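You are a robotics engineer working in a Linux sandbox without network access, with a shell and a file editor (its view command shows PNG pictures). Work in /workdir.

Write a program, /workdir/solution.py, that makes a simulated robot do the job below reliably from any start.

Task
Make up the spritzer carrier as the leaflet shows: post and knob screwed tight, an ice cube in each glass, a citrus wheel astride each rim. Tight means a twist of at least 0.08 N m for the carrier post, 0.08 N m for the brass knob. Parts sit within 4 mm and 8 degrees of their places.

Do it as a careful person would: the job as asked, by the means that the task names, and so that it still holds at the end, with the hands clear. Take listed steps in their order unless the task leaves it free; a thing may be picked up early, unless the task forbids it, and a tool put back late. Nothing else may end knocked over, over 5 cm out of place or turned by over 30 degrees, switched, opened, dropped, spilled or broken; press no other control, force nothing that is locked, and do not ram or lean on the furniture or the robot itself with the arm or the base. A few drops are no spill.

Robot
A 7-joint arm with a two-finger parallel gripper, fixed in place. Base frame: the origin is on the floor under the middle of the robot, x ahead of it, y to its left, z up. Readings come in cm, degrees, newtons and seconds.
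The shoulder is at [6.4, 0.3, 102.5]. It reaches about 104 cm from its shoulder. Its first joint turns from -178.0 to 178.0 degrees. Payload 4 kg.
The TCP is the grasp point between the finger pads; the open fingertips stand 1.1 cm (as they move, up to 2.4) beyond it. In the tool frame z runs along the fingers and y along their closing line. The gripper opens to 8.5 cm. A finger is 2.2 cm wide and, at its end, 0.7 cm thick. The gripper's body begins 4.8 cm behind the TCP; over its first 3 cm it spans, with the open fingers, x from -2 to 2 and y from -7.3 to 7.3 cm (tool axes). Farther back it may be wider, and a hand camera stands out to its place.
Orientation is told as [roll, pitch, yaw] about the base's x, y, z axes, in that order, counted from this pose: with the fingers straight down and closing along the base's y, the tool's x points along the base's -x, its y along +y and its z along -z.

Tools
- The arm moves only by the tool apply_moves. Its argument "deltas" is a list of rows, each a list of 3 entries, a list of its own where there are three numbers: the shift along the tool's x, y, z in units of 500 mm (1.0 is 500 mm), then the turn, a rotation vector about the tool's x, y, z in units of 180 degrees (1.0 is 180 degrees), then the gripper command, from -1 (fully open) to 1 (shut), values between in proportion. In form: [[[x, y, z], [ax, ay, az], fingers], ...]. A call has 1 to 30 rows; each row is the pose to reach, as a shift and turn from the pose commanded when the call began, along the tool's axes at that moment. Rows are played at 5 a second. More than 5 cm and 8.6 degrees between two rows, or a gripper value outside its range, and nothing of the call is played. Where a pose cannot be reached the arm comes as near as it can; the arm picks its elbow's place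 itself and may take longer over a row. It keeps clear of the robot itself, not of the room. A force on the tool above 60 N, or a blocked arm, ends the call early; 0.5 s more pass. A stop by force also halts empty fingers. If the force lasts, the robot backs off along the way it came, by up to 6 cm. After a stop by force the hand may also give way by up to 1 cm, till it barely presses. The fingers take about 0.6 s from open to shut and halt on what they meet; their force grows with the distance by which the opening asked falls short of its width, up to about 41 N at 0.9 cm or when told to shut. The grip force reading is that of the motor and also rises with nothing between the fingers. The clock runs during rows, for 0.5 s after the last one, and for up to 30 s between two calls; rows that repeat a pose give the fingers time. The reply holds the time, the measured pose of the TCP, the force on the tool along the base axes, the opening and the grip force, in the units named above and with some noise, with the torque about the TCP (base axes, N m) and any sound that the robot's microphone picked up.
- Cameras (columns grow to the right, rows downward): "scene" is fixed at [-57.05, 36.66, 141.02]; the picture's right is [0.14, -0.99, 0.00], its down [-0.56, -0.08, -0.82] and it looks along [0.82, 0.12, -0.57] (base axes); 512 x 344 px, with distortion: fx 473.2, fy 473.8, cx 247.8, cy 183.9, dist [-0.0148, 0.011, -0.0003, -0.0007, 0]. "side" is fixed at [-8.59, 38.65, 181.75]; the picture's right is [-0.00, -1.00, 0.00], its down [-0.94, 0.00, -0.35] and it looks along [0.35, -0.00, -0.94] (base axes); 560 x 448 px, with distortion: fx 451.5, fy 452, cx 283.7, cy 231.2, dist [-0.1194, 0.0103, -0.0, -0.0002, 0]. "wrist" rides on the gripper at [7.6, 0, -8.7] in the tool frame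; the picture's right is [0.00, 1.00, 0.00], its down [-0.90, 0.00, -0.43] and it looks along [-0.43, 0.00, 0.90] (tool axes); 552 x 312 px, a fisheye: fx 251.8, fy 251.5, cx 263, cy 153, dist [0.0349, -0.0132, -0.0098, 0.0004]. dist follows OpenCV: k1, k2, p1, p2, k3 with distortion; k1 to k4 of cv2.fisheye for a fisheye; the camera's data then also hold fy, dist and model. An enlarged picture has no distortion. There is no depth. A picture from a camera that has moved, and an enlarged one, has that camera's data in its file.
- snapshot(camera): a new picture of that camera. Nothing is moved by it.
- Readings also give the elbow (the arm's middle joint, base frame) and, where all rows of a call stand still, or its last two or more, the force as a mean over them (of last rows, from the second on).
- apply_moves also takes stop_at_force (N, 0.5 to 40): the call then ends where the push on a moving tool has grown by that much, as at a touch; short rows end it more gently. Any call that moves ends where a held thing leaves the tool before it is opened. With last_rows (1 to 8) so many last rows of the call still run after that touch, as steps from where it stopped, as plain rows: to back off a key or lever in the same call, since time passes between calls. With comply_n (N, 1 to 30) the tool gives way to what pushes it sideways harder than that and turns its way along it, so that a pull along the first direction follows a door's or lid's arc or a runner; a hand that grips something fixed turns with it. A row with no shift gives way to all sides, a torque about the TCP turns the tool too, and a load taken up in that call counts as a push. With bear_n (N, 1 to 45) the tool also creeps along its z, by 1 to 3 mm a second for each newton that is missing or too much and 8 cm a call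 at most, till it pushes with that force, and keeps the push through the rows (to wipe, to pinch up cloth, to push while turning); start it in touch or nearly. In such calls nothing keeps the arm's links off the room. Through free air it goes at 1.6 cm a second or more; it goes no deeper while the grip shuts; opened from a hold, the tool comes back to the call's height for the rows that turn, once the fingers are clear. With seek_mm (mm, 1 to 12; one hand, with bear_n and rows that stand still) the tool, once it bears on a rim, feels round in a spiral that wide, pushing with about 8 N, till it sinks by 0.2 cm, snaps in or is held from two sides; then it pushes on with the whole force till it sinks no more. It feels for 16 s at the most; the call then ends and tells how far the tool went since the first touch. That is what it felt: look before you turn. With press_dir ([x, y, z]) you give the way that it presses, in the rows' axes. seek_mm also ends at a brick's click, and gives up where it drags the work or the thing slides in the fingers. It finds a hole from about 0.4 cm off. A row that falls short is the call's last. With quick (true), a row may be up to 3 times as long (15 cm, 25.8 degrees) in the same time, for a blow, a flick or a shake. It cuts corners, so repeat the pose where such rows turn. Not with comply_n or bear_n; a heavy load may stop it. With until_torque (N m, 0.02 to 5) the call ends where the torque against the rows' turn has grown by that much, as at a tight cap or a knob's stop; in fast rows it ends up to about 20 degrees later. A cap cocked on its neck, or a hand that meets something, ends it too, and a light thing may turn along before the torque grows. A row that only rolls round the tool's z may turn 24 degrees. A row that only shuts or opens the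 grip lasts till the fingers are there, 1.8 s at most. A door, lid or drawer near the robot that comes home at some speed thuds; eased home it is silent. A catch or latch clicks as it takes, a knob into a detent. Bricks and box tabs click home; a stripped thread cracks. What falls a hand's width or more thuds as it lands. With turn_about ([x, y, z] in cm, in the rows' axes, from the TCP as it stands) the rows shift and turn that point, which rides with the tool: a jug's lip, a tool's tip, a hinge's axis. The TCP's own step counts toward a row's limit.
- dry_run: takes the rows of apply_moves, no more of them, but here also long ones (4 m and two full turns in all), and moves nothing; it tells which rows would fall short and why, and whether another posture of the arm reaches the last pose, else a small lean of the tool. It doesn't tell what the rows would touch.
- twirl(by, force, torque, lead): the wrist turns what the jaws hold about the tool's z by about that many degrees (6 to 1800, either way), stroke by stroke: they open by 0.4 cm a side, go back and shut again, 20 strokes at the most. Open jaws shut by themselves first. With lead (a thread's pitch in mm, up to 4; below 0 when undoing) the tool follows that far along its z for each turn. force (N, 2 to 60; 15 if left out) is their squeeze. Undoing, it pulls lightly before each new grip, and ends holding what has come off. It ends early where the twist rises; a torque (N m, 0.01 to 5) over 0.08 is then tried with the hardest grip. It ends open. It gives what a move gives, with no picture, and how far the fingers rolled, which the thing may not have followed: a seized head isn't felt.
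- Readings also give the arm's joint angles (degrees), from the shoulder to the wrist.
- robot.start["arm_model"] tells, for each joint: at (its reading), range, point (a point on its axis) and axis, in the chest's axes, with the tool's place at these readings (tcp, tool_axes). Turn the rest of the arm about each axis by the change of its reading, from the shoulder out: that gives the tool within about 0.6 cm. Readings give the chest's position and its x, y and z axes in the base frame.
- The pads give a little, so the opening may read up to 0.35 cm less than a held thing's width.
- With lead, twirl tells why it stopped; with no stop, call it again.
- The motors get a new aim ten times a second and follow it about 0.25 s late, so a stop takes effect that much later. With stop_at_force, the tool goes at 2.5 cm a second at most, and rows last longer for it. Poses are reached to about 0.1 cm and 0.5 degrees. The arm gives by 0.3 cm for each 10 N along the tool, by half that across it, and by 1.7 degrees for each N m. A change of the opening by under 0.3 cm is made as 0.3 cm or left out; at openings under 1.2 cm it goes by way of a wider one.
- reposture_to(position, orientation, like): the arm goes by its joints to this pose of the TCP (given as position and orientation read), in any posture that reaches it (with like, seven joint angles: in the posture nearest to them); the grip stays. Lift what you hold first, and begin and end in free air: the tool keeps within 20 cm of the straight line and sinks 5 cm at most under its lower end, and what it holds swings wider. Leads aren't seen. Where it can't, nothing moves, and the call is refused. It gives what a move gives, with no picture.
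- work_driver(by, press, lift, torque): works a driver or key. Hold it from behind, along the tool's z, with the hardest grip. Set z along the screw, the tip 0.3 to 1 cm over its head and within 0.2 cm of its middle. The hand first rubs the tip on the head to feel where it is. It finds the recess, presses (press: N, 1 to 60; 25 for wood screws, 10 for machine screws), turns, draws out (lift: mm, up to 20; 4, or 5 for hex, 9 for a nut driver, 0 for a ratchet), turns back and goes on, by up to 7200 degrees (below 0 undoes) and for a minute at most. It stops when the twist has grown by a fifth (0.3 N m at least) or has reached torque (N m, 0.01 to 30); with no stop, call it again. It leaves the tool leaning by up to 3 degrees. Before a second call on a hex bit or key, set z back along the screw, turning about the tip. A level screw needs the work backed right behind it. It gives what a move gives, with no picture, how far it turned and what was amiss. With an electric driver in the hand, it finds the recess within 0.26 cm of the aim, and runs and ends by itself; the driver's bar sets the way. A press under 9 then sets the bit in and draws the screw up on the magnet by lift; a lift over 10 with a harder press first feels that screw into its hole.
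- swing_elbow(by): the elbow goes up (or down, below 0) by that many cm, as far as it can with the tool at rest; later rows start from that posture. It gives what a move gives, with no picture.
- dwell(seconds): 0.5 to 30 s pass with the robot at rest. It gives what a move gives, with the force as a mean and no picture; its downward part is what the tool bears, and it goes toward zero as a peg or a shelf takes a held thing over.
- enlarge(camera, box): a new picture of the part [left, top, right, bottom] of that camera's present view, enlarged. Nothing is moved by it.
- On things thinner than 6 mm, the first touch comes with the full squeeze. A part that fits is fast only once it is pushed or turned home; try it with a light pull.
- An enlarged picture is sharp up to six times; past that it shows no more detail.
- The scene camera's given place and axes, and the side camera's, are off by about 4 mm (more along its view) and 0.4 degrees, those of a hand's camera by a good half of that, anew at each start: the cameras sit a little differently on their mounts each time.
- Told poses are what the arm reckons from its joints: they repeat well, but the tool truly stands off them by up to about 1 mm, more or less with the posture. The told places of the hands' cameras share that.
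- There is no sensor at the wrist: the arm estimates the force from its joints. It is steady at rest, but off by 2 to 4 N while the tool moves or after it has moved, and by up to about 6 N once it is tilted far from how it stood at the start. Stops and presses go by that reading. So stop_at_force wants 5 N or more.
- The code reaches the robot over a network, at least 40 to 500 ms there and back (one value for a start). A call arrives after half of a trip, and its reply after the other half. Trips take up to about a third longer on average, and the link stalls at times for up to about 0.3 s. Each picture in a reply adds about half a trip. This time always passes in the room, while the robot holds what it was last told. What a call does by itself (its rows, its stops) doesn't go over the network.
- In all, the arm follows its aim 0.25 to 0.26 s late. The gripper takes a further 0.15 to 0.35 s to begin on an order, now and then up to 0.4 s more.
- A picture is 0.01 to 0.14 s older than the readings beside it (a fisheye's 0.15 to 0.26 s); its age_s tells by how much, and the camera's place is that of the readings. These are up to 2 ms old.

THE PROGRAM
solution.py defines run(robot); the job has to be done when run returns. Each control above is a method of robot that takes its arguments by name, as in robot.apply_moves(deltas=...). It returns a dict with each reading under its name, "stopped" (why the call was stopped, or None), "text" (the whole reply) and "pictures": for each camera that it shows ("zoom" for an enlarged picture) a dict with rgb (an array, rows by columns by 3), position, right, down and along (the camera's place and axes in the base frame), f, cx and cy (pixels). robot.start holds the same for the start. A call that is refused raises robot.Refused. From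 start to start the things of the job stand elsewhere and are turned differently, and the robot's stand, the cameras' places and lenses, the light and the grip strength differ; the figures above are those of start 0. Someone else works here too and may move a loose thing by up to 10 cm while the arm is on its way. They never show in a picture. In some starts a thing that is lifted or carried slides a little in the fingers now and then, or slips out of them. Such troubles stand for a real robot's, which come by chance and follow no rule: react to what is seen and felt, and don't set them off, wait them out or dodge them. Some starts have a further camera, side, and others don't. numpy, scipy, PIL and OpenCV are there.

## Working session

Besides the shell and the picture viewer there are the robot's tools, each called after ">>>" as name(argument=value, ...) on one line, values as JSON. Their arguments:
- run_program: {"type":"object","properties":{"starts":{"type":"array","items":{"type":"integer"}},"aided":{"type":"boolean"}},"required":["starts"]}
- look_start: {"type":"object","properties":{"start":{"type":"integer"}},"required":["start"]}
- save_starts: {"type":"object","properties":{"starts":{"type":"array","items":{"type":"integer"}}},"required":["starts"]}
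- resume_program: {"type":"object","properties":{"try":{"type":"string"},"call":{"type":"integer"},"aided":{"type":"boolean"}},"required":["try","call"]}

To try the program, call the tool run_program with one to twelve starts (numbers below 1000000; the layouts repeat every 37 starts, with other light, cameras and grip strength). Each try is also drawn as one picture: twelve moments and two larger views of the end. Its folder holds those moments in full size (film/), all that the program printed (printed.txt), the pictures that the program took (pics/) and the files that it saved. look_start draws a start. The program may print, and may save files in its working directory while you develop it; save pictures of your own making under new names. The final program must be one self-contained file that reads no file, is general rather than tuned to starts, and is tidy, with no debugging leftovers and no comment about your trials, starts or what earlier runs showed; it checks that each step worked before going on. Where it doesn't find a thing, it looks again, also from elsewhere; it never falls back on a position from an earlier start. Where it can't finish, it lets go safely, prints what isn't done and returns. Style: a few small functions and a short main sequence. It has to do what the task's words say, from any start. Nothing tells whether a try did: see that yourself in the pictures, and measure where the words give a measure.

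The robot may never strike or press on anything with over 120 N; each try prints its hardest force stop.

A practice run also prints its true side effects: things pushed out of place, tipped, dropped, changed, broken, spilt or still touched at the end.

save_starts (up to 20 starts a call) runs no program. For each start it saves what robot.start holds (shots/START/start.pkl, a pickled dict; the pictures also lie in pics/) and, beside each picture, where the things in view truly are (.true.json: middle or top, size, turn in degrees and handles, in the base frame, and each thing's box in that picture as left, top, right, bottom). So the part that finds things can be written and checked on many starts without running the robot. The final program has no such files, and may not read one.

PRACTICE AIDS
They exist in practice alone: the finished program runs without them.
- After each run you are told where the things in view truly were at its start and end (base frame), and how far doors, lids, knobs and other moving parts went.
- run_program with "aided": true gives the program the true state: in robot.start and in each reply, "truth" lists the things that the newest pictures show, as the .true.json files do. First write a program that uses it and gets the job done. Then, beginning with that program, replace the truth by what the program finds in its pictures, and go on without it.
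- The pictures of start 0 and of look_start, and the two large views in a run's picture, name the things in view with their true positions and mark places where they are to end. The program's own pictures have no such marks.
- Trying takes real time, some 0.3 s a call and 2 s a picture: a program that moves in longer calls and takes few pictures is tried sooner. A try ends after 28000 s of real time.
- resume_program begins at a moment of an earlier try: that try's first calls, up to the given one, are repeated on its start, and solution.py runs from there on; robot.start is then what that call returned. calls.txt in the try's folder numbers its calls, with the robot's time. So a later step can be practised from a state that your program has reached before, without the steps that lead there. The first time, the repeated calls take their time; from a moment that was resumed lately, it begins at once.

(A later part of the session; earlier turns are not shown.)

```bash
cd /workdir; cat src/g_job.py
```

```text
# ---------------------------------------------------------------- the job

# A full squeeze would dent the ice, and inside a glass the fingers have little room to open.
ICE_GRIP, ICE_RELEASE = 2.38, 3.0
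# How far above its place a thing first meets it, how low it is brought, and below what height it is seated.
Entry = namedtuple("Entry", "meets lowest seated")
ENTRY = {"post": Entry(CARRIER_STUD, 0.1, 0.72), "knob": Entry(POST_STUD, 0.5, 1.3),
         "glass": Entry(DECK - POCKET_FLOOR, -0.2, 0.6), "cube": Entry(GLASS_HEIGHT - GLASS_FLOOR, 5.25, 6.1),
         "wheel": Entry(3.1, 0.05, 0.6)}
PATIENCE = 6


class Job:
    def __init__(self, robot):
        self.arm = Arm(robot)
        self.scene = Scene(self.arm)
        self.held, self.grasp, self.in_hand = None, None, None
        self.ice_tilt = 10.5

    # -- choosing

    def goal(self, place):
        """The pose in which the thing is let go."""
        return raised(self.scene.target(place), ENTRY["cube"].lowest * (place.kind == "cube"))

    def space_for(self, thing, place):
        """The obstacles to a thing's move: all but the thing, what it rests on and the glass that takes it."""
        support = thing.look is LOOKS[thing.kind] and SUPPORTS.get(thing.kind)
        goal = self.goal(place)[:2, 3]
        return self.scene.space(lambda other: other is thing or other.kind == support or (
            thing.kind in SUPPORTS and other.kind == "glass" and norm(other.pose[:2, 3] - goal) < 4))

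    def plan(self, thing, source, place):
        return plan_move(self.space_for(thing, place), thing.kind, source, self.goal(place), self.scene.area)

    def choose(self, place):
        """The loose thing that is easiest to bring to the place, and the plan for it."""
        things = [thing for thing in self.scene.loose if (thing.kind, thing.flavour) == (place.kind, place.flavour)]
        if not things:
            raise Trouble(f"no {place.name} was found")
        best = None, NO_PLAN
        for thing in sorted(things, key=lambda thing: abs(norm(thing.middle - self.arm.shoulder) - 55)):
            best = min(best, (thing, self.plan(thing, thing.pose, place)), key=lambda item: item[1].cost)
            if best[1].cost < 0.5:
                break
        return best if best[0] else self.make_room(things[0], place)

    def make_room(self, wanted, place):
        """A plan that shifts a thing which is hard to get at, or else one of its neighbours."""
        def suits(spot):
            if thing is wanted:
                return self.plan(wanted, spot, place).grasp
            return norm(spot[:3, 3] - wanted.middle) > 20

        for thing in sorted(self.scene.loose, key=lambda thing: norm(thing.middle - wanted.middle)):
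            if norm(thing.middle - wanted.middle) < 18 and any(thing.look is look for look in ON_TABLE[thing.kind]):
                space = self.scene.space(lambda other: other is thing)
                plan = plan_shift(space, thing.kind, thing.pose, self.scene.area, thing.look.rest, suits)
                if plan.grasp:
                    return thing, plan
        raise Trouble(f"the {place.name} is out of reach")

    # -- taking

    def close_on(self, thing, plan):
        arm, grasp = self.arm, plan.grasp
        thing.pose, arm.gap = plan.source, OPEN
        arm.travel(arm.lifted(thing.pose @ grasp.tool @ shift(z=-STAND_OFF), 0), self.scene.space())
        self.scene.sight(thing)
        arm.gap = grasp.loose
        arm.move(arm.lifted(thing.pose @ grasp.tool @ shift(z=-STAND_OFF + 1.5), 0))
        if arm.feel(thing.pose @ grasp.tool) > 0.4:
            raise Trouble(f"something is in the way of the {thing.kind}")
        self.held, self.grasp, self.in_hand = thing, grasp, inv(arm.at) @ thing.pose
        self.in_hand[1, 3] = inv(grasp.tool)[1, 3]
        try:
            arm.pinch(ICE_GRIP if thing.kind == "cube" else 0)
            self.check_grip()
        except Trouble:
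            self.let_go()
            raise
        self.scene.loose = [other for other in self.scene.loose if other is not thing]
        arm.load = apply(self.in_hand, SKINS[thing.kind])

    def take(self, thing, plan):
        if not plan.grasp:
            raise Trouble(f"the {thing.kind} is out of reach")
        self.close_on(thing, plan)
        self.lift()

    def lift(self):
        self.arm.follow([self.arm.lifted(self.arm.aim, h) for h in np.arange(0.5, 5, 0.75)])
        self.check_grip()

    def holding(self):
        return self.held and self.arm.reply["finger_gap"] > 0.4 and self.arm.reply["grasp_force"] > 1.0

    def check_grip(self):
        if not (self.holding() and -0.45 < self.arm.reply["finger_gap"] - self.grasp.width < 0.3):
            raise Trouble(f"the {self.held.kind} is not in the fingers")

    def measure_held(self, view):
        """See how the thing lies in the fingers now, as it may have slid down or tilted."""
        arm, kind = self.arm, self.held.kind
        pinch = apply(arm.at, [0, 0, finger_tip(self.grasp.width) - self.grasp.bite])
        pivot = shift(*pinch) @ turn("z", bearing(arm.at[:, 1]) - 90)
        spread = {"post": (0.12, 0.03, 0.5, 0.2, 1, 0.2), "glass": (0.1, 0.03, 0.5, 0.2, 1.5, 0.2)
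                  }.get(kind, (0.06, 0.03, 0.4, 0.2, 0.5, 0.2))
        pose, share = None, 0.0
        for sunk in (0, 0.6, 1.2, 1.8, 2.6):
            found = fit(OUTLINES[kind], [view], raised(arm.at @ self.in_hand, -sunk), spread, 0.6, pivot)
            if found[1] > share + 0.1:
                pose, share = found
        if share < LIKELY:
            raise Trouble(f"the {kind} has slid in the fingers")
        self.in_hand = inv(arm.at) @ pose
        arm.load = apply(self.in_hand, SKINS[kind])

    # -- putting down

    def tool_for(self, pose):
        return pose @ inv(self.in_hand)

    def held_parts(self):
        return [apply(self.arm.at @ self.in_hand, part) for part in SHAPES[self.held.kind]]

    def let_go(self, gap=None):
        self.arm.grip(gap or self.grasp.loose)
        self.held, self.arm.load = None, None

    def withdraw(self):
        self.arm.play([self.arm.lifted(self.arm.aim, h) for h in (0.5, 1.5, 3, 5, 7, 9, 9)])

    def set_aside(self, pose):
        """Put the held thing down, by feel alone if its lie in the fingers cannot be seen."""
        arm, thing = self.arm, self.held
        arm.travel(arm.lifted(self.tool_for(pose), 5), self.scene.space())
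        with suppress(Trouble):
            self.measure_held(self.look_at_held())
        arm.feel(self.tool_for(raised(pose, -0.15)), 0.3)
        self.let_go()
        thing.pose = pose
        self.scene.loose.append(thing)
        self.withdraw()

    def look_at_held(self):
        return self.scene.look(np.vstack(self.held_parts()))

    def line_up(self, place, spin):
        """Bring the held thing just over its place, by what the camera sees of both."""
        arm, scene, kind = self.arm, self.scene, place.kind

        def over(height):
            return self.tool_for(raised(scene.target(place) @ spin, ENTRY[kind].meets + height))

        arm.travel(over(3.5), scene.space())
        self.check_grip()
        scene.track_carrier([arm.picture(scene.carrier.points)], self.held_parts(), slack=0.5)
        if kind in STUDS:
            view = scene.look(np.vstack(self.held_parts() + [apply(scene.carrier.pose, STUDS[kind])]))
            self.measure_held(view)
            stud = Outline([STUDS[kind]], "yellow", 0.6)
            pose, share = fit([stud], [view], scene.carrier.pose, (0.1, 0.1, 0, 0, 0, 0), 0.3)
            if share > LIKELY:
                scene.carrier.pose = pose
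        else:
            self.measure_held(self.look_at_held())
        arm.move(over(0.6), 1.0)

    def lower(self, place, spin):
        """Lower the held thing till it rests, feeling for the way in if need be; tells whether it is seated."""
        target, entry = self.scene.target(place) @ spin, ENTRY[place.kind]

        def seated():
            return (self.arm.at @ self.in_hand)[2, 3] - target[2, 3] < entry.seated

        self.arm.feel(self.tool_for(raised(target, entry.lowest)), 0.2)
        if place.kind in ("post", "glass") and not seated():
            self.arm.seek()
        return seated()

    def put(self, place, spin):
        """Put the held thing into its place; the knob is turned a little, till its thread has taken."""
        arm, kind = self.arm, place.kind
        if kind == "knob":
            spin = inv(self.scene.target(place)) @ self.wound_up(self.scene.target(place))
        for _ in range(3):
            self.line_up(place, spin)
            if self.lower(place, spin):
                break
        else:
            raise Trouble(f"the {kind} does not go into its place")
        if kind == "knob":
            arm.play([arm.aim @ turn("z", angle) for angle in (90, 180)], bear_n=5)
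        self.let_go({"post": FROM_ABOVE["post"].loose, "cube": ICE_RELEASE}.get(kind))
        place.filled = True
        self.withdraw()

    # -- screwing

    def wound_up(self, pose):
        """The pose turned so that the wrist, holding the thing from above, has room for a long stroke."""
        return shift(*pose[:3, 3]) @ turn("z", bearing(pose[:3, 3] - self.arm.shoulder) + 80)

    def screw(self, place):
        arm, grasp = self.arm, FROM_ABOVE[place.kind]
        tool = self.wound_up(raised(self.scene.target(place), ENTRY[place.kind].meets / 3)) @ grasp.tool
        arm.gap = grasp.loose
        arm.travel(raised(tool, 6), self.scene.space())
        if arm.feel(tool) > 0.4:
            raise Trouble(f"the {place.kind} does not stand on its stud")
        for _ in range(6):
            place.done = arm.twirl()
            if place.done:
                return self.withdraw()
            arm.follow(arm.between(arm.aim, self.wound_up(arm.at) @ hand(0)))
            arm.raise_elbow()
        raise Trouble(f"the {place.kind} does not get tight")

    # -- correcting

    def space_round(self, glass):
        return self.scene.space(lambda other: norm(other.pose[:2, 3] - glass[:2, 3]) < 4)

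    def handle_glass(self, glass, grasps, motions):
        """Grip a placed glass so that the first possible of the motions can follow; returns that motion."""
        space = self.space_round(glass)
        for motion in motions:
            if (plan := plan_handling(space, glass, grasps, motion)).grasp:
                self.close_on(Thing("glass", glass, LOOKS["glass"]), plan)
                return motion
        raise Trouble("the glass is out of reach")

    def turn_ice(self, place):
        """Turn the glass in its pocket, as far as there is room, till the cube is square with the carrier."""
        glass = self.scene.target(self.scene.seat(place))

        def turning(angle, tool):
            return [glass @ turn("z", share * angle) @ inv(glass) @ tool for share in (0.5, 1)]

        twist = -difference(glass, place.seen)[5]
        motion = self.handle_glass(glass, GRASPS["glass"][:4], [partial(turning, twist / parts) for parts in (1, 2, 3)])
        self.arm.follow(motion(self.arm.aim))
        self.let_go()
        self.withdraw()

    def jerking(self, tool, slide):
        """Poses from the tool's on that tilt the held glass almost till its ice slides that way, and jerk it."""
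        hinge = shift(*tool[:3, 3]) @ turn("z", bearing(slide))
        steps = [(share, 0) for share in (0, 0.35, 0.65, 0.85, 0.95, 1, 1)]
        steps += [(1, 1.0), (1, 0), (1, 0)] * int(np.clip(round(norm(slide) / 0.2), 1, 3))
        steps += [(share, 0) for share in (0.8, 0.4, 0, 0)]
        return [hinge @ shift(jerk) @ turn("y", share * self.ice_tilt) @ inv(hinge) @ tool for share, jerk in steps]

    def coax_ice(self, slide, yaw, space):
        """Jerk the held glass, a little at a time, till its ice is seen in the middle or it slides in the fingers."""
        arm, hover = self.arm, self.arm.aim
        self.measure_held(self.look_at_held())
        for _ in range(20):
            poses = self.jerking(hover, slide)
            if not near(self.in_hand, inv(self.grasp.tool), 1.0, 5) or space.cost(poses, self.grasp.width) == np.inf:
                return
            arm.follow(poses)
            view = self.look_at_held()
            self.measure_held(view)
            floor = arm.at @ self.in_hand @ shift(z=GLASS_FLOOR)
            if (ice := find_held_ice(view, floor, yaw)) is None:
                return
            before, slide, yaw = slide, (floor - ice)[:3, 3], bearing(ice[:, 0])
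            moved = (before - slide) @ before / norm(before)
            self.ice_tilt = np.clip(self.ice_tilt + 3 * np.clip(0.1 - moved, -0.3, 0.1), 9, 13)
            if norm(slide) < 0.14:
                return

    def centre_ice(self, place):
        """Lift the glass and shake its ice to the middle: over its pocket, or else over a free spot of the table."""
        arm, scene, seat = self.arm, self.scene, self.scene.seat(place)
        glass, slide = scene.target(seat), (scene.target(place) - place.seen)[:3, 3]
        space = self.space_round(glass)

        def shaking(spot, tool):
            return self.jerking(arm.lifted(shift(*(spot - glass)[:3, 3]) @ tool, 5.1), slide)

        spots = chain([glass], islice(free_spots(space, "glass", scene.area, shift(), (0,)), 4))
        motion = self.handle_glass(glass, LOOKING_IN, (partial(shaking, spot) for spot in spots))
        hover, spin = motion(arm.aim)[0], bearing((inv(glass) @ self.held.pose)[:, 0])
        self.lift()
        arm.travel(hover, scene.space())
        with suppress(Trouble):
            self.coax_ice(slide, bearing(place.seen[:, 0]), space)
        self.put(seat, turn("z", spin))

    def reseat(self, place):
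        thing, place.filled = Thing(place.kind, place.seen, LOOKS[place.kind]), False
        thing.flavour = place.flavour
        self.carry(thing, self.plan(thing, thing.pose, place), place)

    def correct(self, place):
        """Put right a thing that does not sit true; ice may bounce as it lands in its glass."""
        place.corrections += 1
        off = difference(self.scene.target(place), place.seen)
        if place.kind != "cube":
            self.reseat(place)
        elif norm(off[:3]) < TRUE_ENOUGH:
            self.turn_ice(place)
        else:
            self.centre_ice(place)

    # -- one step

    def carry(self, thing, plan, place):
        """Take the thing to its place, or to the spot on the way there that the plan names."""
        goal = self.goal(place)
        self.take(thing, plan)
        spin = inv(goal) @ plan.target
        if norm(spin[:3, 3]) < 0.01:
            self.put(place, spin)
        else:
            self.set_aside(plan.target)
            thing.look = min(ON_TABLE[thing.kind], key=lambda look: abs(look.rest[2, 2] - thing.pose[2, 2]))

    def bring(self, place):
        for _ in range(6):
            self.carry(*self.choose(place), place)
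            if place.filled:
                return
        raise Trouble(f"the {place.name} could not be brought within reach")

    def check(self, place):
        self.scene.inspect([other for other in self.scene.places if other.pocket == place.pocket])
        if not place.filled:
            raise Trouble(f"the {place.name} is not in its place")

    def fill(self, place):
        self.scene.begun.add(place.kind)
        for _ in range(8):
            if not place.filled:
                self.bring(place)
            elif place.kind in STUDS:
                self.screw(place)
            else:
                self.correct(place)
            self.check(place)
            if place.done:
                return
        raise Trouble(f"the {place.name} does not sit true")

    def next_place(self):
        """The leaflet's order; within a step the far side of the carrier comes first."""
        def rank(place):
            return list(ENTRY).index(place.kind), -norm(self.scene.target(place)[:3, 3] - self.arm.shoulder)

        return min(self.scene.undone(), key=rank)

    def recover(self):
        """Get clear after a trouble. What is still held goes back to where it came from, or else straight down."""
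        arm, troubles = self.arm, (Trouble, self.arm.robot.Refused)
        with suppress(*troubles):
            self.withdraw()
        with suppress(*troubles):
            if self.holding():
                self.set_aside(self.held.pose)
        with suppress(*troubles):
            if self.holding():
                arm.feel(raised(arm.aim, TABLE - lowest(arm.aim, arm.gap, arm.load)))
                self.let_go()
                self.withdraw()
        with suppress(*troubles):
            self.held, arm.load = None, None
            arm.grip(OPEN)

    def stand_clear(self):
        with suppress(Trouble, self.arm.robot.Refused):
            self.arm.play(self.arm.column(self.arm.aim, max(SURVEY_HEIGHT - self.arm.aim[2, 3], 0)))


def run(robot):
    job, setbacks = Job(robot), Counter()
    scene = job.scene
    while scene.undone() and setbacks[len(scene.undone())] < PATIENCE:
        try:
            scene.survey()
            while scene.undone():
                job.fill(job.next_place())
            scene.inspect(scene.places)
        except (Trouble, robot.Refused) as trouble:
            print(f"Looking again: {trouble}.")
            job.recover()
        setbacks[len(scene.undone())] += 1
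    job.stand_clear()
    undone = ", ".join(place.name for place in scene.undone())
    print(f"Not done: {undone}." if undone else "The carrier is made up.")
```

```bash
cd /workdir; cat src/a_geom.py src/b_shapes.py src/c_vision.py
```

```text
"""Makes up the spritzer carrier: post, knob, four glasses, four ice cubes, four citrus wheels.

Lengths are in cm and angles in degrees. A pose is a 4 x 4 matrix in the base frame.
"""
from collections import Counter, namedtuple
from contextlib import suppress
from functools import cache, partial
from itertools import chain, islice, product

import cv2
import numpy as np
from scipy import ndimage
from scipy.spatial import ConvexHull, KDTree
from scipy.spatial.transform import Rotation

TABLE = 74.0
UP = np.array([0.0, 0.0, 1.0])
inv, norm = np.linalg.inv, np.linalg.norm


class Trouble(Exception):
    """A step did not work as planned."""


# ---------------------------------------------------------------- geometry

def wrap(angle, period=360.0):
    return (angle + period / 2) % period - period / 2


def heading(angle):
    return np.array([np.cos(np.radians(angle)), np.sin(np.radians(angle)), 0.0])


def bearing(vector):
    return np.degrees(np.arctan2(vector[1], vector[0]))


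def angle_between(a, b):
    return np.degrees(np.arccos(np.clip(a @ b / norm(a) / norm(b), -1, 1)))


def corner(a, b, opposite):
    """A triangle's angle between its sides a and b."""
    return np.degrees(np.arccos((a * a + b * b - opposite ** 2) / (2 * a * b)))


def shift(x=0.0, y=0.0, z=0.0):
    pose = np.eye(4)
    pose[:3, 3] = x, y, z
    return pose


def turn(axis, angle):
    i, j = {"x": (1, 2), "y": (2, 0), "z": (0, 1)}[axis]
    c, s = np.cos(np.radians(angle)), np.sin(np.radians(angle))
    pose = np.eye(4)
    pose[i, i], pose[i, j], pose[j, i], pose[j, j] = c, -s, s, c
    return pose


def nudge(six):
    """The pose made of a shift and a rotation vector."""
    pose = shift(*six[:3])
    pose[:3, :3] = cv2.Rodrigues(np.radians(np.asarray(six[3:], float)))[0]
    return pose


def difference(a, b):
    """Shift and rotation vector that lead from pose a to pose b, in a's axes."""
    step = inv(a) @ b
    return np.r_[step[:3, 3], Rotation.from_matrix(step[:3, :3]).as_rotvec(degrees=True)]


def near(a, b, distance, angle):
    six = difference(a, b)
    return norm(six[:3]) <= distance and norm(six[3:]) <= angle


def straight(a, b, stride):
    """The poses that lead from a to b in steps of at most the stride and 7.5 degrees."""
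    six = difference(a, b)
    count = int(max(norm(six[:3]) / stride, norm(six[3:]) / 7.5)) + 1
    return [a @ nudge(six * k / count) for k in range(1, count + 1)]


def apply(pose, points):
    return np.asarray(points) @ pose[:3, :3].T + pose[:3, 3]


def outside(region, points):
    """How far the points lie outside the region's convex outline, seen from above."""
    sides = ConvexHull(region[:, :2]).equations
    return (points[..., :2] @ sides[:, :2].T + sides[:, 2]).max(axis=-1)


def raised(pose, height):
    return shift(z=height) @ pose


def hand(side, lean=0.0):
    """Tool axes with the camera toward the bearing side and the fingers leaning that way."""
    return turn("z", side) @ turn("x", 180) @ turn("y", lean)


# ---------------------------------------------------------------- shapes
# A shape is a list of convex parts, each given by its corner points. A thing's own frame
# has its origin in the middle of its foot (a wheel's in its hub) and z pointing to its top.

def box(xs, ys, zs):
    return np.array(list(product(xs, ys, zs)), float)


def rings(*profile, at=(0.0, 0.0), n=40):
    """Points on circles, given as (radius, height), round an upright axis."""
    a = np.linspace(0, 2 * np.pi, n, endpoint=False)
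    return np.vstack([np.c_[at[0] + r * np.cos(a), at[1] + r * np.sin(a), np.full(n, z)] for r, z in profile])


def rounded_cube(half, radius):
    ball = np.array([p for p in product((-1, 0, 1), repeat=3) if any(p)], float)
    ball *= radius / norm(ball, axis=1)[:, None]
    inner = (radius - half, half - radius)
    corners = (box(inner, inner, inner)[:, None] + ball).reshape(-1, 3)
    return corners[ConvexHull(corners).vertices]


DECK, POCKET_FLOOR, CARRIER_STUD = 2.8, 1.2, 1.2
POST_HEIGHT, POST_STUD = 12.5, 1.0
GLASS_HEIGHT, GLASS_FLOOR, RIM_RADIUS, WHEEL_SLOT = 8.5, 0.9, 2.73, 0.7
POCKETS = 5.39 * np.array([(1, 1), (-1, 1), (-1, -1), (1, -1)])

SHAPES = {
    "carrier": [box((-9.8, 9.8), (-9.8, 9.8), (0, DECK))],
    "post": [rings((1.48, 0), (1.48, 1.42), (0.88, 2.05)), rings((0.88, 2.05), (0.88, 8.55)),
             rings((0.88, 8.55), (1.27, 9.15), (1.27, POST_HEIGHT)),
             rings((0.36, POST_HEIGHT), (0.36, POST_HEIGHT + POST_STUD))],
    "knob": [rings((1.87, 1.55), (1.87, 2.8), (1.3, 3.05), (0.3, 3.3)), rings((1.18, 0), (1.18, 1.55))],
    "glass": [rings((2.9, 0), (2.9, GLASS_HEIGHT))],
    "cube": [rounded_cube(1.37, 0.2) + 1.4 * UP],
    "wheel": [apply(turn("x", 90), rings((2.38, -0.39), (2.38, 0.39)))],
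    "rack": [box((-3, 3), (-3.2, 3.2), (-2.9, -2.4)), box((-0.15, 0.15), (-3.2, 3.2), (-2.4, 0.7))],
    "dish": [box((-4, 4), (-4, 4), (-0.5, 0.7))],
    "leaflet": [np.vstack([box((-21, 21), (0, 0.5), (0,)), box((-21, 21), (14.3, 14.8), (26.5,))]),
                box((-21, 21), (0, 19.3), (0, 0.3))],
}


def finger_tip(gap):
    """How far the finger tips stand beyond the tool point at this opening."""
    return np.sqrt(32.5 - (gap / 2 - 0.6) ** 2) - 3.28


def finger_shape(gap):
    y, z = gap / 2, finger_tip(gap)
    one = [box((-1.1, 1.1), (y, y + 0.7), (z - 3.8, z)),
           box((-0.8, 0.8), (y + 0.7, y + 1.3), (z - 3.8, z - 0.7)),
           np.vstack([box((-1.4, 1.4), (y, y + 3.1), (z - 4.3,)), box((-1.4, 1.4), (y, y + 1.4), (z - 3.6,)),
                      box((-2, 2), (1.0, 6.9), (-7.3,))])]
    return one + [part * [1, -1, 1] for part in one] + [box((-2, 2), (-3.5, 3.5), (-8.3, -4.8))]


# ---------------------------------------------------------------- vision
# A thing is known by outlines: parts whose picture stands out in a colour channel by some contrast.

Outline = namedtuple("Outline", "parts channel contrast")
# A look is a thing in one resting pose. It is sought by its signs in a plan at some height and at
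# these yaws; then its outlines are fitted with some play.
Look = namedtuple("Look", "outlines signs rest height blur yaws play")
FLAT, ROUND = (1, 1, 0, 0, 0, 10), (1, 1, 0, 0, 0, 0)
# Shares of an outline that has to meet edges in the pictures.
LIKELY, FAIR, SURE = 0.3, 0.45, 0.55
OUTLINES = {
    "carrier": [Outline(SHAPES["carrier"], "warm", 0.5),
                Outline([rings((2.98, DECK), at=at) for at in POCKETS], "dark", 0.25)],
    "post": [Outline(SHAPES["post"], "warm", 0.5)],
    "knob": [Outline(SHAPES["knob"], "yellow", 0.9)],
    "glass": [Outline([rings((2.9, GLASS_HEIGHT))], "dark", 0.3), Outline([rings((2.62, GLASS_HEIGHT))], "light", 0.3)],
    "cube": [Outline(SHAPES["cube"], "cool", 0.1)],
    "wheel": [Outline(SHAPES["wheel"], "yellow", 0.8)],
    "leaflet": [Outline(SHAPES["leaflet"][:1], "light", 0.4)],
}
RIM = rings((2.62, GLASS_HEIGHT), (2.9, GLASS_HEIGHT)).reshape(2, -1, 3)
SIGNS = {
    **OUTLINES,
    "post": OUTLINES["post"] + [Outline([rings((1.5, 0), (1.5, 1.5))], "yellow", 0.7)],
    "glass": [Outline([RIM[:, [k - 1, k]].reshape(-1, 3) for k in range(RIM.shape[1])], "dark", 0.8)],
    "cube": OUTLINES["cube"] + [Outline([rings((0.8, 1.4))], "berry", 0.15)],
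    "leaflet": [Outline([box((-21, 21), (0, 3), (0,))], "light", 0.4)],
}


def look_of(kind, rest, height, blur, yaws=(0,), play=FLAT):
    return Look(OUTLINES[kind], SIGNS[kind], rest, height, blur, yaws, play)


def lying_glass(tilt, yaws):
    """A glass on its side, or with one end up on something, shows only faint edges."""
    rest = shift(z=2.9 * np.sin(np.radians(tilt)) + 4.25 * np.cos(np.radians(tilt))) @ turn("y", tilt)
    return Look([Outline(SHAPES["glass"], "dark", 0.1)], [Outline(SHAPES["glass"], "edges", 0.01)],
                rest @ shift(z=-4.25), rest[2, 3], 1.0, yaws, (1, 1, 0.3, 0, 5, 10))


# Things as they are laid out.
LOOKS = {
    "carrier": look_of("carrier", shift(), DECK, 1.5, range(0, 90, 6)),
    "post": look_of("post", shift(-6.75, 0, 1.5) @ turn("y", 91), 1.5, 0.8, range(0, 360, 8), (1, 1, 0.1, 0, 1.5, 10)),
    "knob": look_of("knob", shift(), 2.2, 0.8, play=ROUND),
    "glass": look_of("glass", shift(), GLASS_HEIGHT, 0.35, play=ROUND),
    "cube": look_of("cube", shift(z=0.5), 1.9, 0.7, range(0, 90, 15)),
    "wheel": look_of("wheel", shift(z=2.95), 3.6, 0.8, range(0, 180, 15)),
    "leaflet": look_of("leaflet", shift(), 0.0, 1.5),
}
# Things on the bare table, as they are set down there and as they may lie after a fall.
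ON_TABLE = {
    "post": [LOOKS["post"]],
    "knob": [LOOKS["knob"],
             look_of("knob", shift(-1.5, 0, 1.09) @ turn("y", 66), 1.9, 0.8, range(0, 360, 15), (1, 1, 0.1, 0, 3, 20))],
    "glass": [LOOKS["glass"], lying_glass(90, range(0, 180, 10)), lying_glass(68, range(0, 360, 10))],
    "cube": [look_of("cube", shift(), 1.4, 0.7, range(0, 90, 15))],
    "wheel": [look_of("wheel", shift(z=2.38), 3.0, 0.8, range(0, 180, 15)),
              look_of("wheel", shift(z=0.4) @ turn("x", 90), 0.8, 0.8, play=ROUND)],
}


def colour_cast(pictures):
    """The camera's tint, as log ratios of red to green and green to blue, taken from the grey table."""
    logs = np.log(np.concatenate([p["rgb"][:2 * len(p["rgb"]) // 3].reshape(-1, 3) for p in pictures]) + 4.0)
    return np.median(logs[:, :2] - logs[:, 1:], axis=0)


def camera_pose(picture):
    return np.vstack([np.c_[picture["right"], picture["down"], picture["along"], picture["position"]], [0, 0, 0, 1]])


def edges(rgb):
    light = np.log(cv2.GaussianBlur(rgb.astype(np.float32), (0, 0), 0.8) + 4).mean(axis=2)
    return np.minimum(abs(light - cv2.GaussianBlur(light, (0, 0), 2.5)), 0.05)


class View:
    """An enlarged picture from the hand's camera. The mount corrects the camera's told place, screens hide
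    parts of the view, and edges that an earlier picture from the same place shows too are left out."""

    def __init__(self, picture, cast, mount, screens):
        self.told, self.mount = camera_pose(picture), mount
        self.f, self.centre = picture["f"], np.array([picture["cx"], picture["cy"]])
        logs = np.log(cv2.GaussianBlur(picture["rgb"].astype(np.float32), (0, 0), 0.8) + 4)
        red, yellow = logs[..., 0] - logs[..., 1] - float(cast[0]), logs[..., 1] - logs[..., 2] - float(cast[1])
        light = logs.mean(axis=2)
        self.channels = {"light": light, "dark": -light, "red": red, "yellow": np.clip(yellow, 0, 1),
                         "warm": np.clip(red + np.minimum(yellow, 0.4), -0.1, 0.7),
                         "cool": np.clip(-yellow - np.minimum(red, 0), -0.1, 0.25),
                         "berry": np.clip(red - yellow, -0.05, 0.3), "edges": edges(picture["rgb"])}
        if "earlier" in picture:
            old = cv2.dilate(cv2.GaussianBlur(edges(picture["earlier"]), (0, 0), 1), np.ones((3, 3)))
            self.channels["edges"] = np.maximum(self.channels["edges"] - old, 0)
        self.clear = np.pad(np.ones(np.array(light.shape) - 2, np.float32), 1)
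        for part in screens:
            corners = np.clip(self.project(part), -5e3, 5e3).astype(np.int32)
            cv2.fillConvexPoly(self.clear, cv2.convexHull(corners), 0)
        self.clear = cv2.erode(self.clear, np.ones((11, 11)))

    def project(self, points):
        seen = apply(inv(self.told @ self.mount), points)
        return self.centre + self.f * seen[..., :2] / np.maximum(seen[..., 2:], 0.5)

    def read(self, channel, pixels):
        image = self.clear if channel == "clear" else self.channels[channel]
        return cv2.remap(image, pixels.astype(np.float32), None, cv2.INTER_LINEAR, borderMode=cv2.BORDER_REPLICATE)

    def silhouette(self, parts, pose):
        """Points of the parts that make their visible outline, and its outward normals in the picture."""
        hulls = []
        for part in parts:
            pixels = self.project(apply(pose, part)).astype(np.float32)
            order = cv2.convexHull(pixels, returnPoints=False).ravel()
            hulls.append((part[order], pixels[order]))
        points, normals = [], []
        for own, (corners, pixels) in enumerate(hulls):
            sides = np.roll(pixels, -1, axis=0) - pixels
            lengths = norm(sides, axis=1) + 1e-6
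            marks = np.r_[0, np.cumsum(lengths)]
            along = np.linspace(0, marks[-1], int(np.clip(marks[-1] / 5, 8, 120)), endpoint=False)
            i = np.searchsorted(marks, along, side="right") - 1
            share = ((along - marks[i]) / lengths[i])[:, None]
            point = corners[i] * (1 - share) + np.roll(corners, -1, axis=0)[i] * share
            pixel = self.project(apply(pose, point))
            keep = self.read("clear", pixel[None])[0] > 0.5
            for other, (_, hull) in enumerate(hulls):
                if other != own:
                    keep &= [cv2.pointPolygonTest(hull, tuple(p), True) < -1.5 for p in pixel]
            points.append(point[keep])
            normals.append((sides[i, ::-1] * [1, -1] / lengths[i, None])[keep])
        return np.vstack(points), np.vstack(normals)

    def trace(self, outline, pose, reach):
        """The picture's edges within reach of an outline, or None where too little of it is in view."""
        points, normals = self.silhouette(outline.parts, pose)
        if len(points) < 6:
            return None
        scale = self.f / max(apply(inv(self.told) @ pose, points)[:, 2].mean(), 1.0)
        width = int(np.clip(reach * scale, 2, 80))
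        offsets = np.arange(-width - 3, width + 3.1, 0.5)
        pixels = self.project(apply(pose, points))
        across = pixels[:, None] + offsets[:, None] * normals[:, None]
        profile = sum(self.read(outline.channel, across + k * (normals[:, ::-1] * [1, -1])[:, None])
                      for k in (-1.5, 0, 1.5)) / 3
        slope = -8 * ndimage.gaussian_filter1d(profile, 2.0, axis=1, order=1)[:, 5:-5] / outline.contrast
        before, peak, after = slope[:, :-2], slope[:, 1:-1], slope[:, 2:]
        merit = (peak >= before) * (peak > after) * peak * (1 - 0.3 * (offsets[6:-6] / width) ** 2)
        best = np.arange(len(merit)), merit.argmax(axis=1)
        place = offsets[6 + best[1]] + 0.25 * ((before - after) / np.minimum(before - 2 * peak + after, -1e-6))[best]
        is_edge = merit[best] > 0.25
        return Trace(self, points, normals, pixels + (place * is_edge)[:, None] * normals, is_edge, scale)


class Trace(namedtuple("Trace", "view points normals pixels is_edge scale")):
    def misses(self, pose):
        """How far the outline at this pose lies from the edges, in units of what they can tell."""
        apart = ((self.view.project(apply(pose, self.points)) - self.pixels) * self.normals).sum(axis=1)
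        return np.where(self.is_edge, apart / (0.7 + 0.03 * self.scale), 100.0)


def settle(misses, start, spread, slack):
    """Robust least squares; spread tells how far each unknown is expected to stray from zero."""
    x, stiffness = start.copy(), 1 / np.maximum(spread, 1e-6) ** 2
    for _ in range(4):
        r = misses(x)
        slopes = np.stack([(misses(x + 1e-3 * e) - r) / 1e-3 if s else 0 * r
                           for e, s in zip(np.eye(len(x)), spread)], axis=1)
        weights = 0.2 / (1 + (r / slack) ** 2) ** 2
        x -= np.linalg.solve(slopes.T * weights @ slopes + np.diag(stiffness), slopes.T @ (weights * r) + stiffness * x)
    return x


def fit(outlines, views, pose, spread, reach, pivot=None):
    """Move the pose about the pivot till the outlines lie on the pictures' edges. Twelve spreads instead
    of six fit the camera's mount too. Returns the pose and the share of the outline that met an edge."""
    pivot = pose if pivot is None else pivot
    spread, mount = np.array(spread, float), views[0].mount

    def placed(x):
        if len(x) > 6:
            for view in views:
                view.mount = mount @ nudge(x[6:])
        return pivot @ nudge(x[:6]) @ inv(pivot) @ pose

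    def misses(x):
        where = placed(x)
        return np.concatenate([trace.misses(where) for trace in traces])

    x = np.zeros(len(spread))
    for stride in np.geomspace(reach, 0.12, 4):
        traces = [t for view in views for o in outlines if (t := view.trace(o, placed(x), stride))]
        if not traces:
            return pose, 0.0
        x = settle(misses, x, spread, 1 + 10 * stride)
    hits = abs(misses(x)) < 2
    return placed(x), hits.sum() / (len(hits) + 5)


def best_first(found):
    """Finds, each with the share of its outline that was seen, in the order of that share."""
    return sorted(found, key=lambda find: -find[1])


def seen_from_above(views, channel, grid):
    """The views' mean picture on a level grid of points, and where any of them shows it."""
    total, count = 0.0, 0.0
    for view in views:
        pixels = view.project(grid)
        clear = view.read("clear", pixels)
        total, count = total + clear * view.read(channel, pixels), count + clear
    seen = count > 0.5
    nearest = ndimage.distance_transform_edt(~seen, return_distances=False, return_indices=True)
    return (total / np.maximum(count, 0.5))[tuple(nearest)], seen


def stencil(outline, pose, blur, step):
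    """A filter that gives 1 where the outline's plan stands out by its contrast."""
    plans = [apply(pose, part)[:, :2] for part in outline.parts]
    grid = level_grid((0, 0), max(abs(plan).max() for plan in plans) + 3 * blur, 1.0, step)
    image = np.clip(0.5 - np.min([outside(plan, grid) for plan in plans], axis=0) / step, 0, 1).astype(np.float32)
    edge = image - cv2.GaussianBlur(image, (0, 0), blur / step)
    return edge / (edge * image).sum() / outline.contrast


def level_grid(centre, radius, height, step):
    steps = step * np.arange(-int(radius / step), int(radius / step) + 1)
    x, y = np.meshgrid(centre[0] + steps, centre[1] + steps)
    return np.dstack([x, y, np.full_like(x, height)])


def search(look, views, centre, radius, count):
    """Up to count fitted poses of a thing within a radius, as (pose, share of its outline seen), best first."""
    step = min(look.blur / 2, 0.5)
    size = max(norm(apply(look.rest, part)[:, :2], axis=1).max() for o in look.outlines for part in o.parts)
    grid = level_grid(centre, radius + size, TABLE + look.height, step)
    plans = [seen_from_above(views, outline.channel, grid) for outline in look.signs]
    scores = np.array([np.min([cv2.filter2D(plan, -1, stencil(o, turn("z", yaw) @ look.rest, look.blur, step))
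                               for o, (plan, _) in zip(look.signs, plans)], axis=0) for yaw in look.yaws])
    score = scores.max(axis=0) * plans[0][1] * (norm(grid[..., :2] - centre[:2], axis=2) <= radius)
    found = []
    while len(found) < count and score.max() > 0.15:
        cell = np.unravel_index(score.argmax(), score.shape)
        frame = shift(*grid[cell][:2], TABLE) @ turn("z", look.yaws[scores[:, cell[0], cell[1]].argmax()])
        found.append(fit(look.outlines, views, frame @ look.rest, look.play, look.blur, frame))
        score[norm(grid - grid[cell], axis=2) < max(2.5, size / 2)] = 0
    return best_first(found)


def find_slot(views, pose):
    """The wheel's pose, rolled till its slot lies on the dullest spoke of the face in view."""
    angles, total = np.arange(0, 360, 2), 0.0
    spokes = np.array([apply(turn("y", angle), [(0, 0, -r) for r in (0.8, 1.1, 1.4, 1.7)]) for angle in angles])
    for view in views:
        camera = apply(inv(pose), view.told[:3, 3])
        pixels = view.project(apply(pose, spokes + [0, 0.39 * np.sign(camera[1]), 0]))
        weight = view.read("clear", pixels).min() * (camera[1] / norm(camera)) ** 2
        total = total + weight * (view.read("light", pixels) + view.read("yellow", pixels)).mean(axis=1)
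    return pose @ turn("y", angles[ndimage.gaussian_filter1d(total, 4, mode="wrap").argmin()])


def find_ice(view, floor):
    """The middle of the bluish patch over a glass's floor, as a shift from that floor's middle, or None."""
    grid = level_grid((0, 0), 2.4, 1.4, 0.1)
    patch = (seen_from_above([view], "cool", apply(floor, grid))[0] > 0.02) & (norm(grid[..., :2], axis=2) < 2.4)
    return shift(*grid[patch].mean(axis=0)[:2]) if patch.mean() > 0.12 else None


def find_held_ice(view, floor, yaw):
    """The pose of the ice on a held glass's floor, or None. The wall bends the light, so only the mouth is used."""
    mouth = view.project(apply(floor, rings((2.5, GLASS_HEIGHT - GLASS_FLOOR)))).astype(np.int32)
    view.clear = cv2.fillConvexPoly(np.zeros_like(view.clear), mouth, 1)
    height = floor[2, 3] - TABLE
    look = Look(OUTLINES["cube"], OUTLINES["cube"], shift(z=height), height + 2.7, 0.5, (yaw,), (0.5, 0.5, 0, 0, 0, 5))
    return next((pose for pose, share in search(look, [view], floor[:3, 3], 1.0, 1) if share > FAIR), None)


def find_foot(views, pose):
    """The lying glass's pose, end for end if the thick foot, which bends the light more, is at its other end."""
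    poses = pose, pose @ shift(z=GLASS_HEIGHT) @ turn("y", 180)
    band = np.array([box((0,), np.linspace(-2.4, 2.4, 25), np.linspace(0.4, 1.4, 11))])
    return max(poses, key=lambda pose: seen_from_above(views, "edges", apply(pose, band))[0].mean())
```

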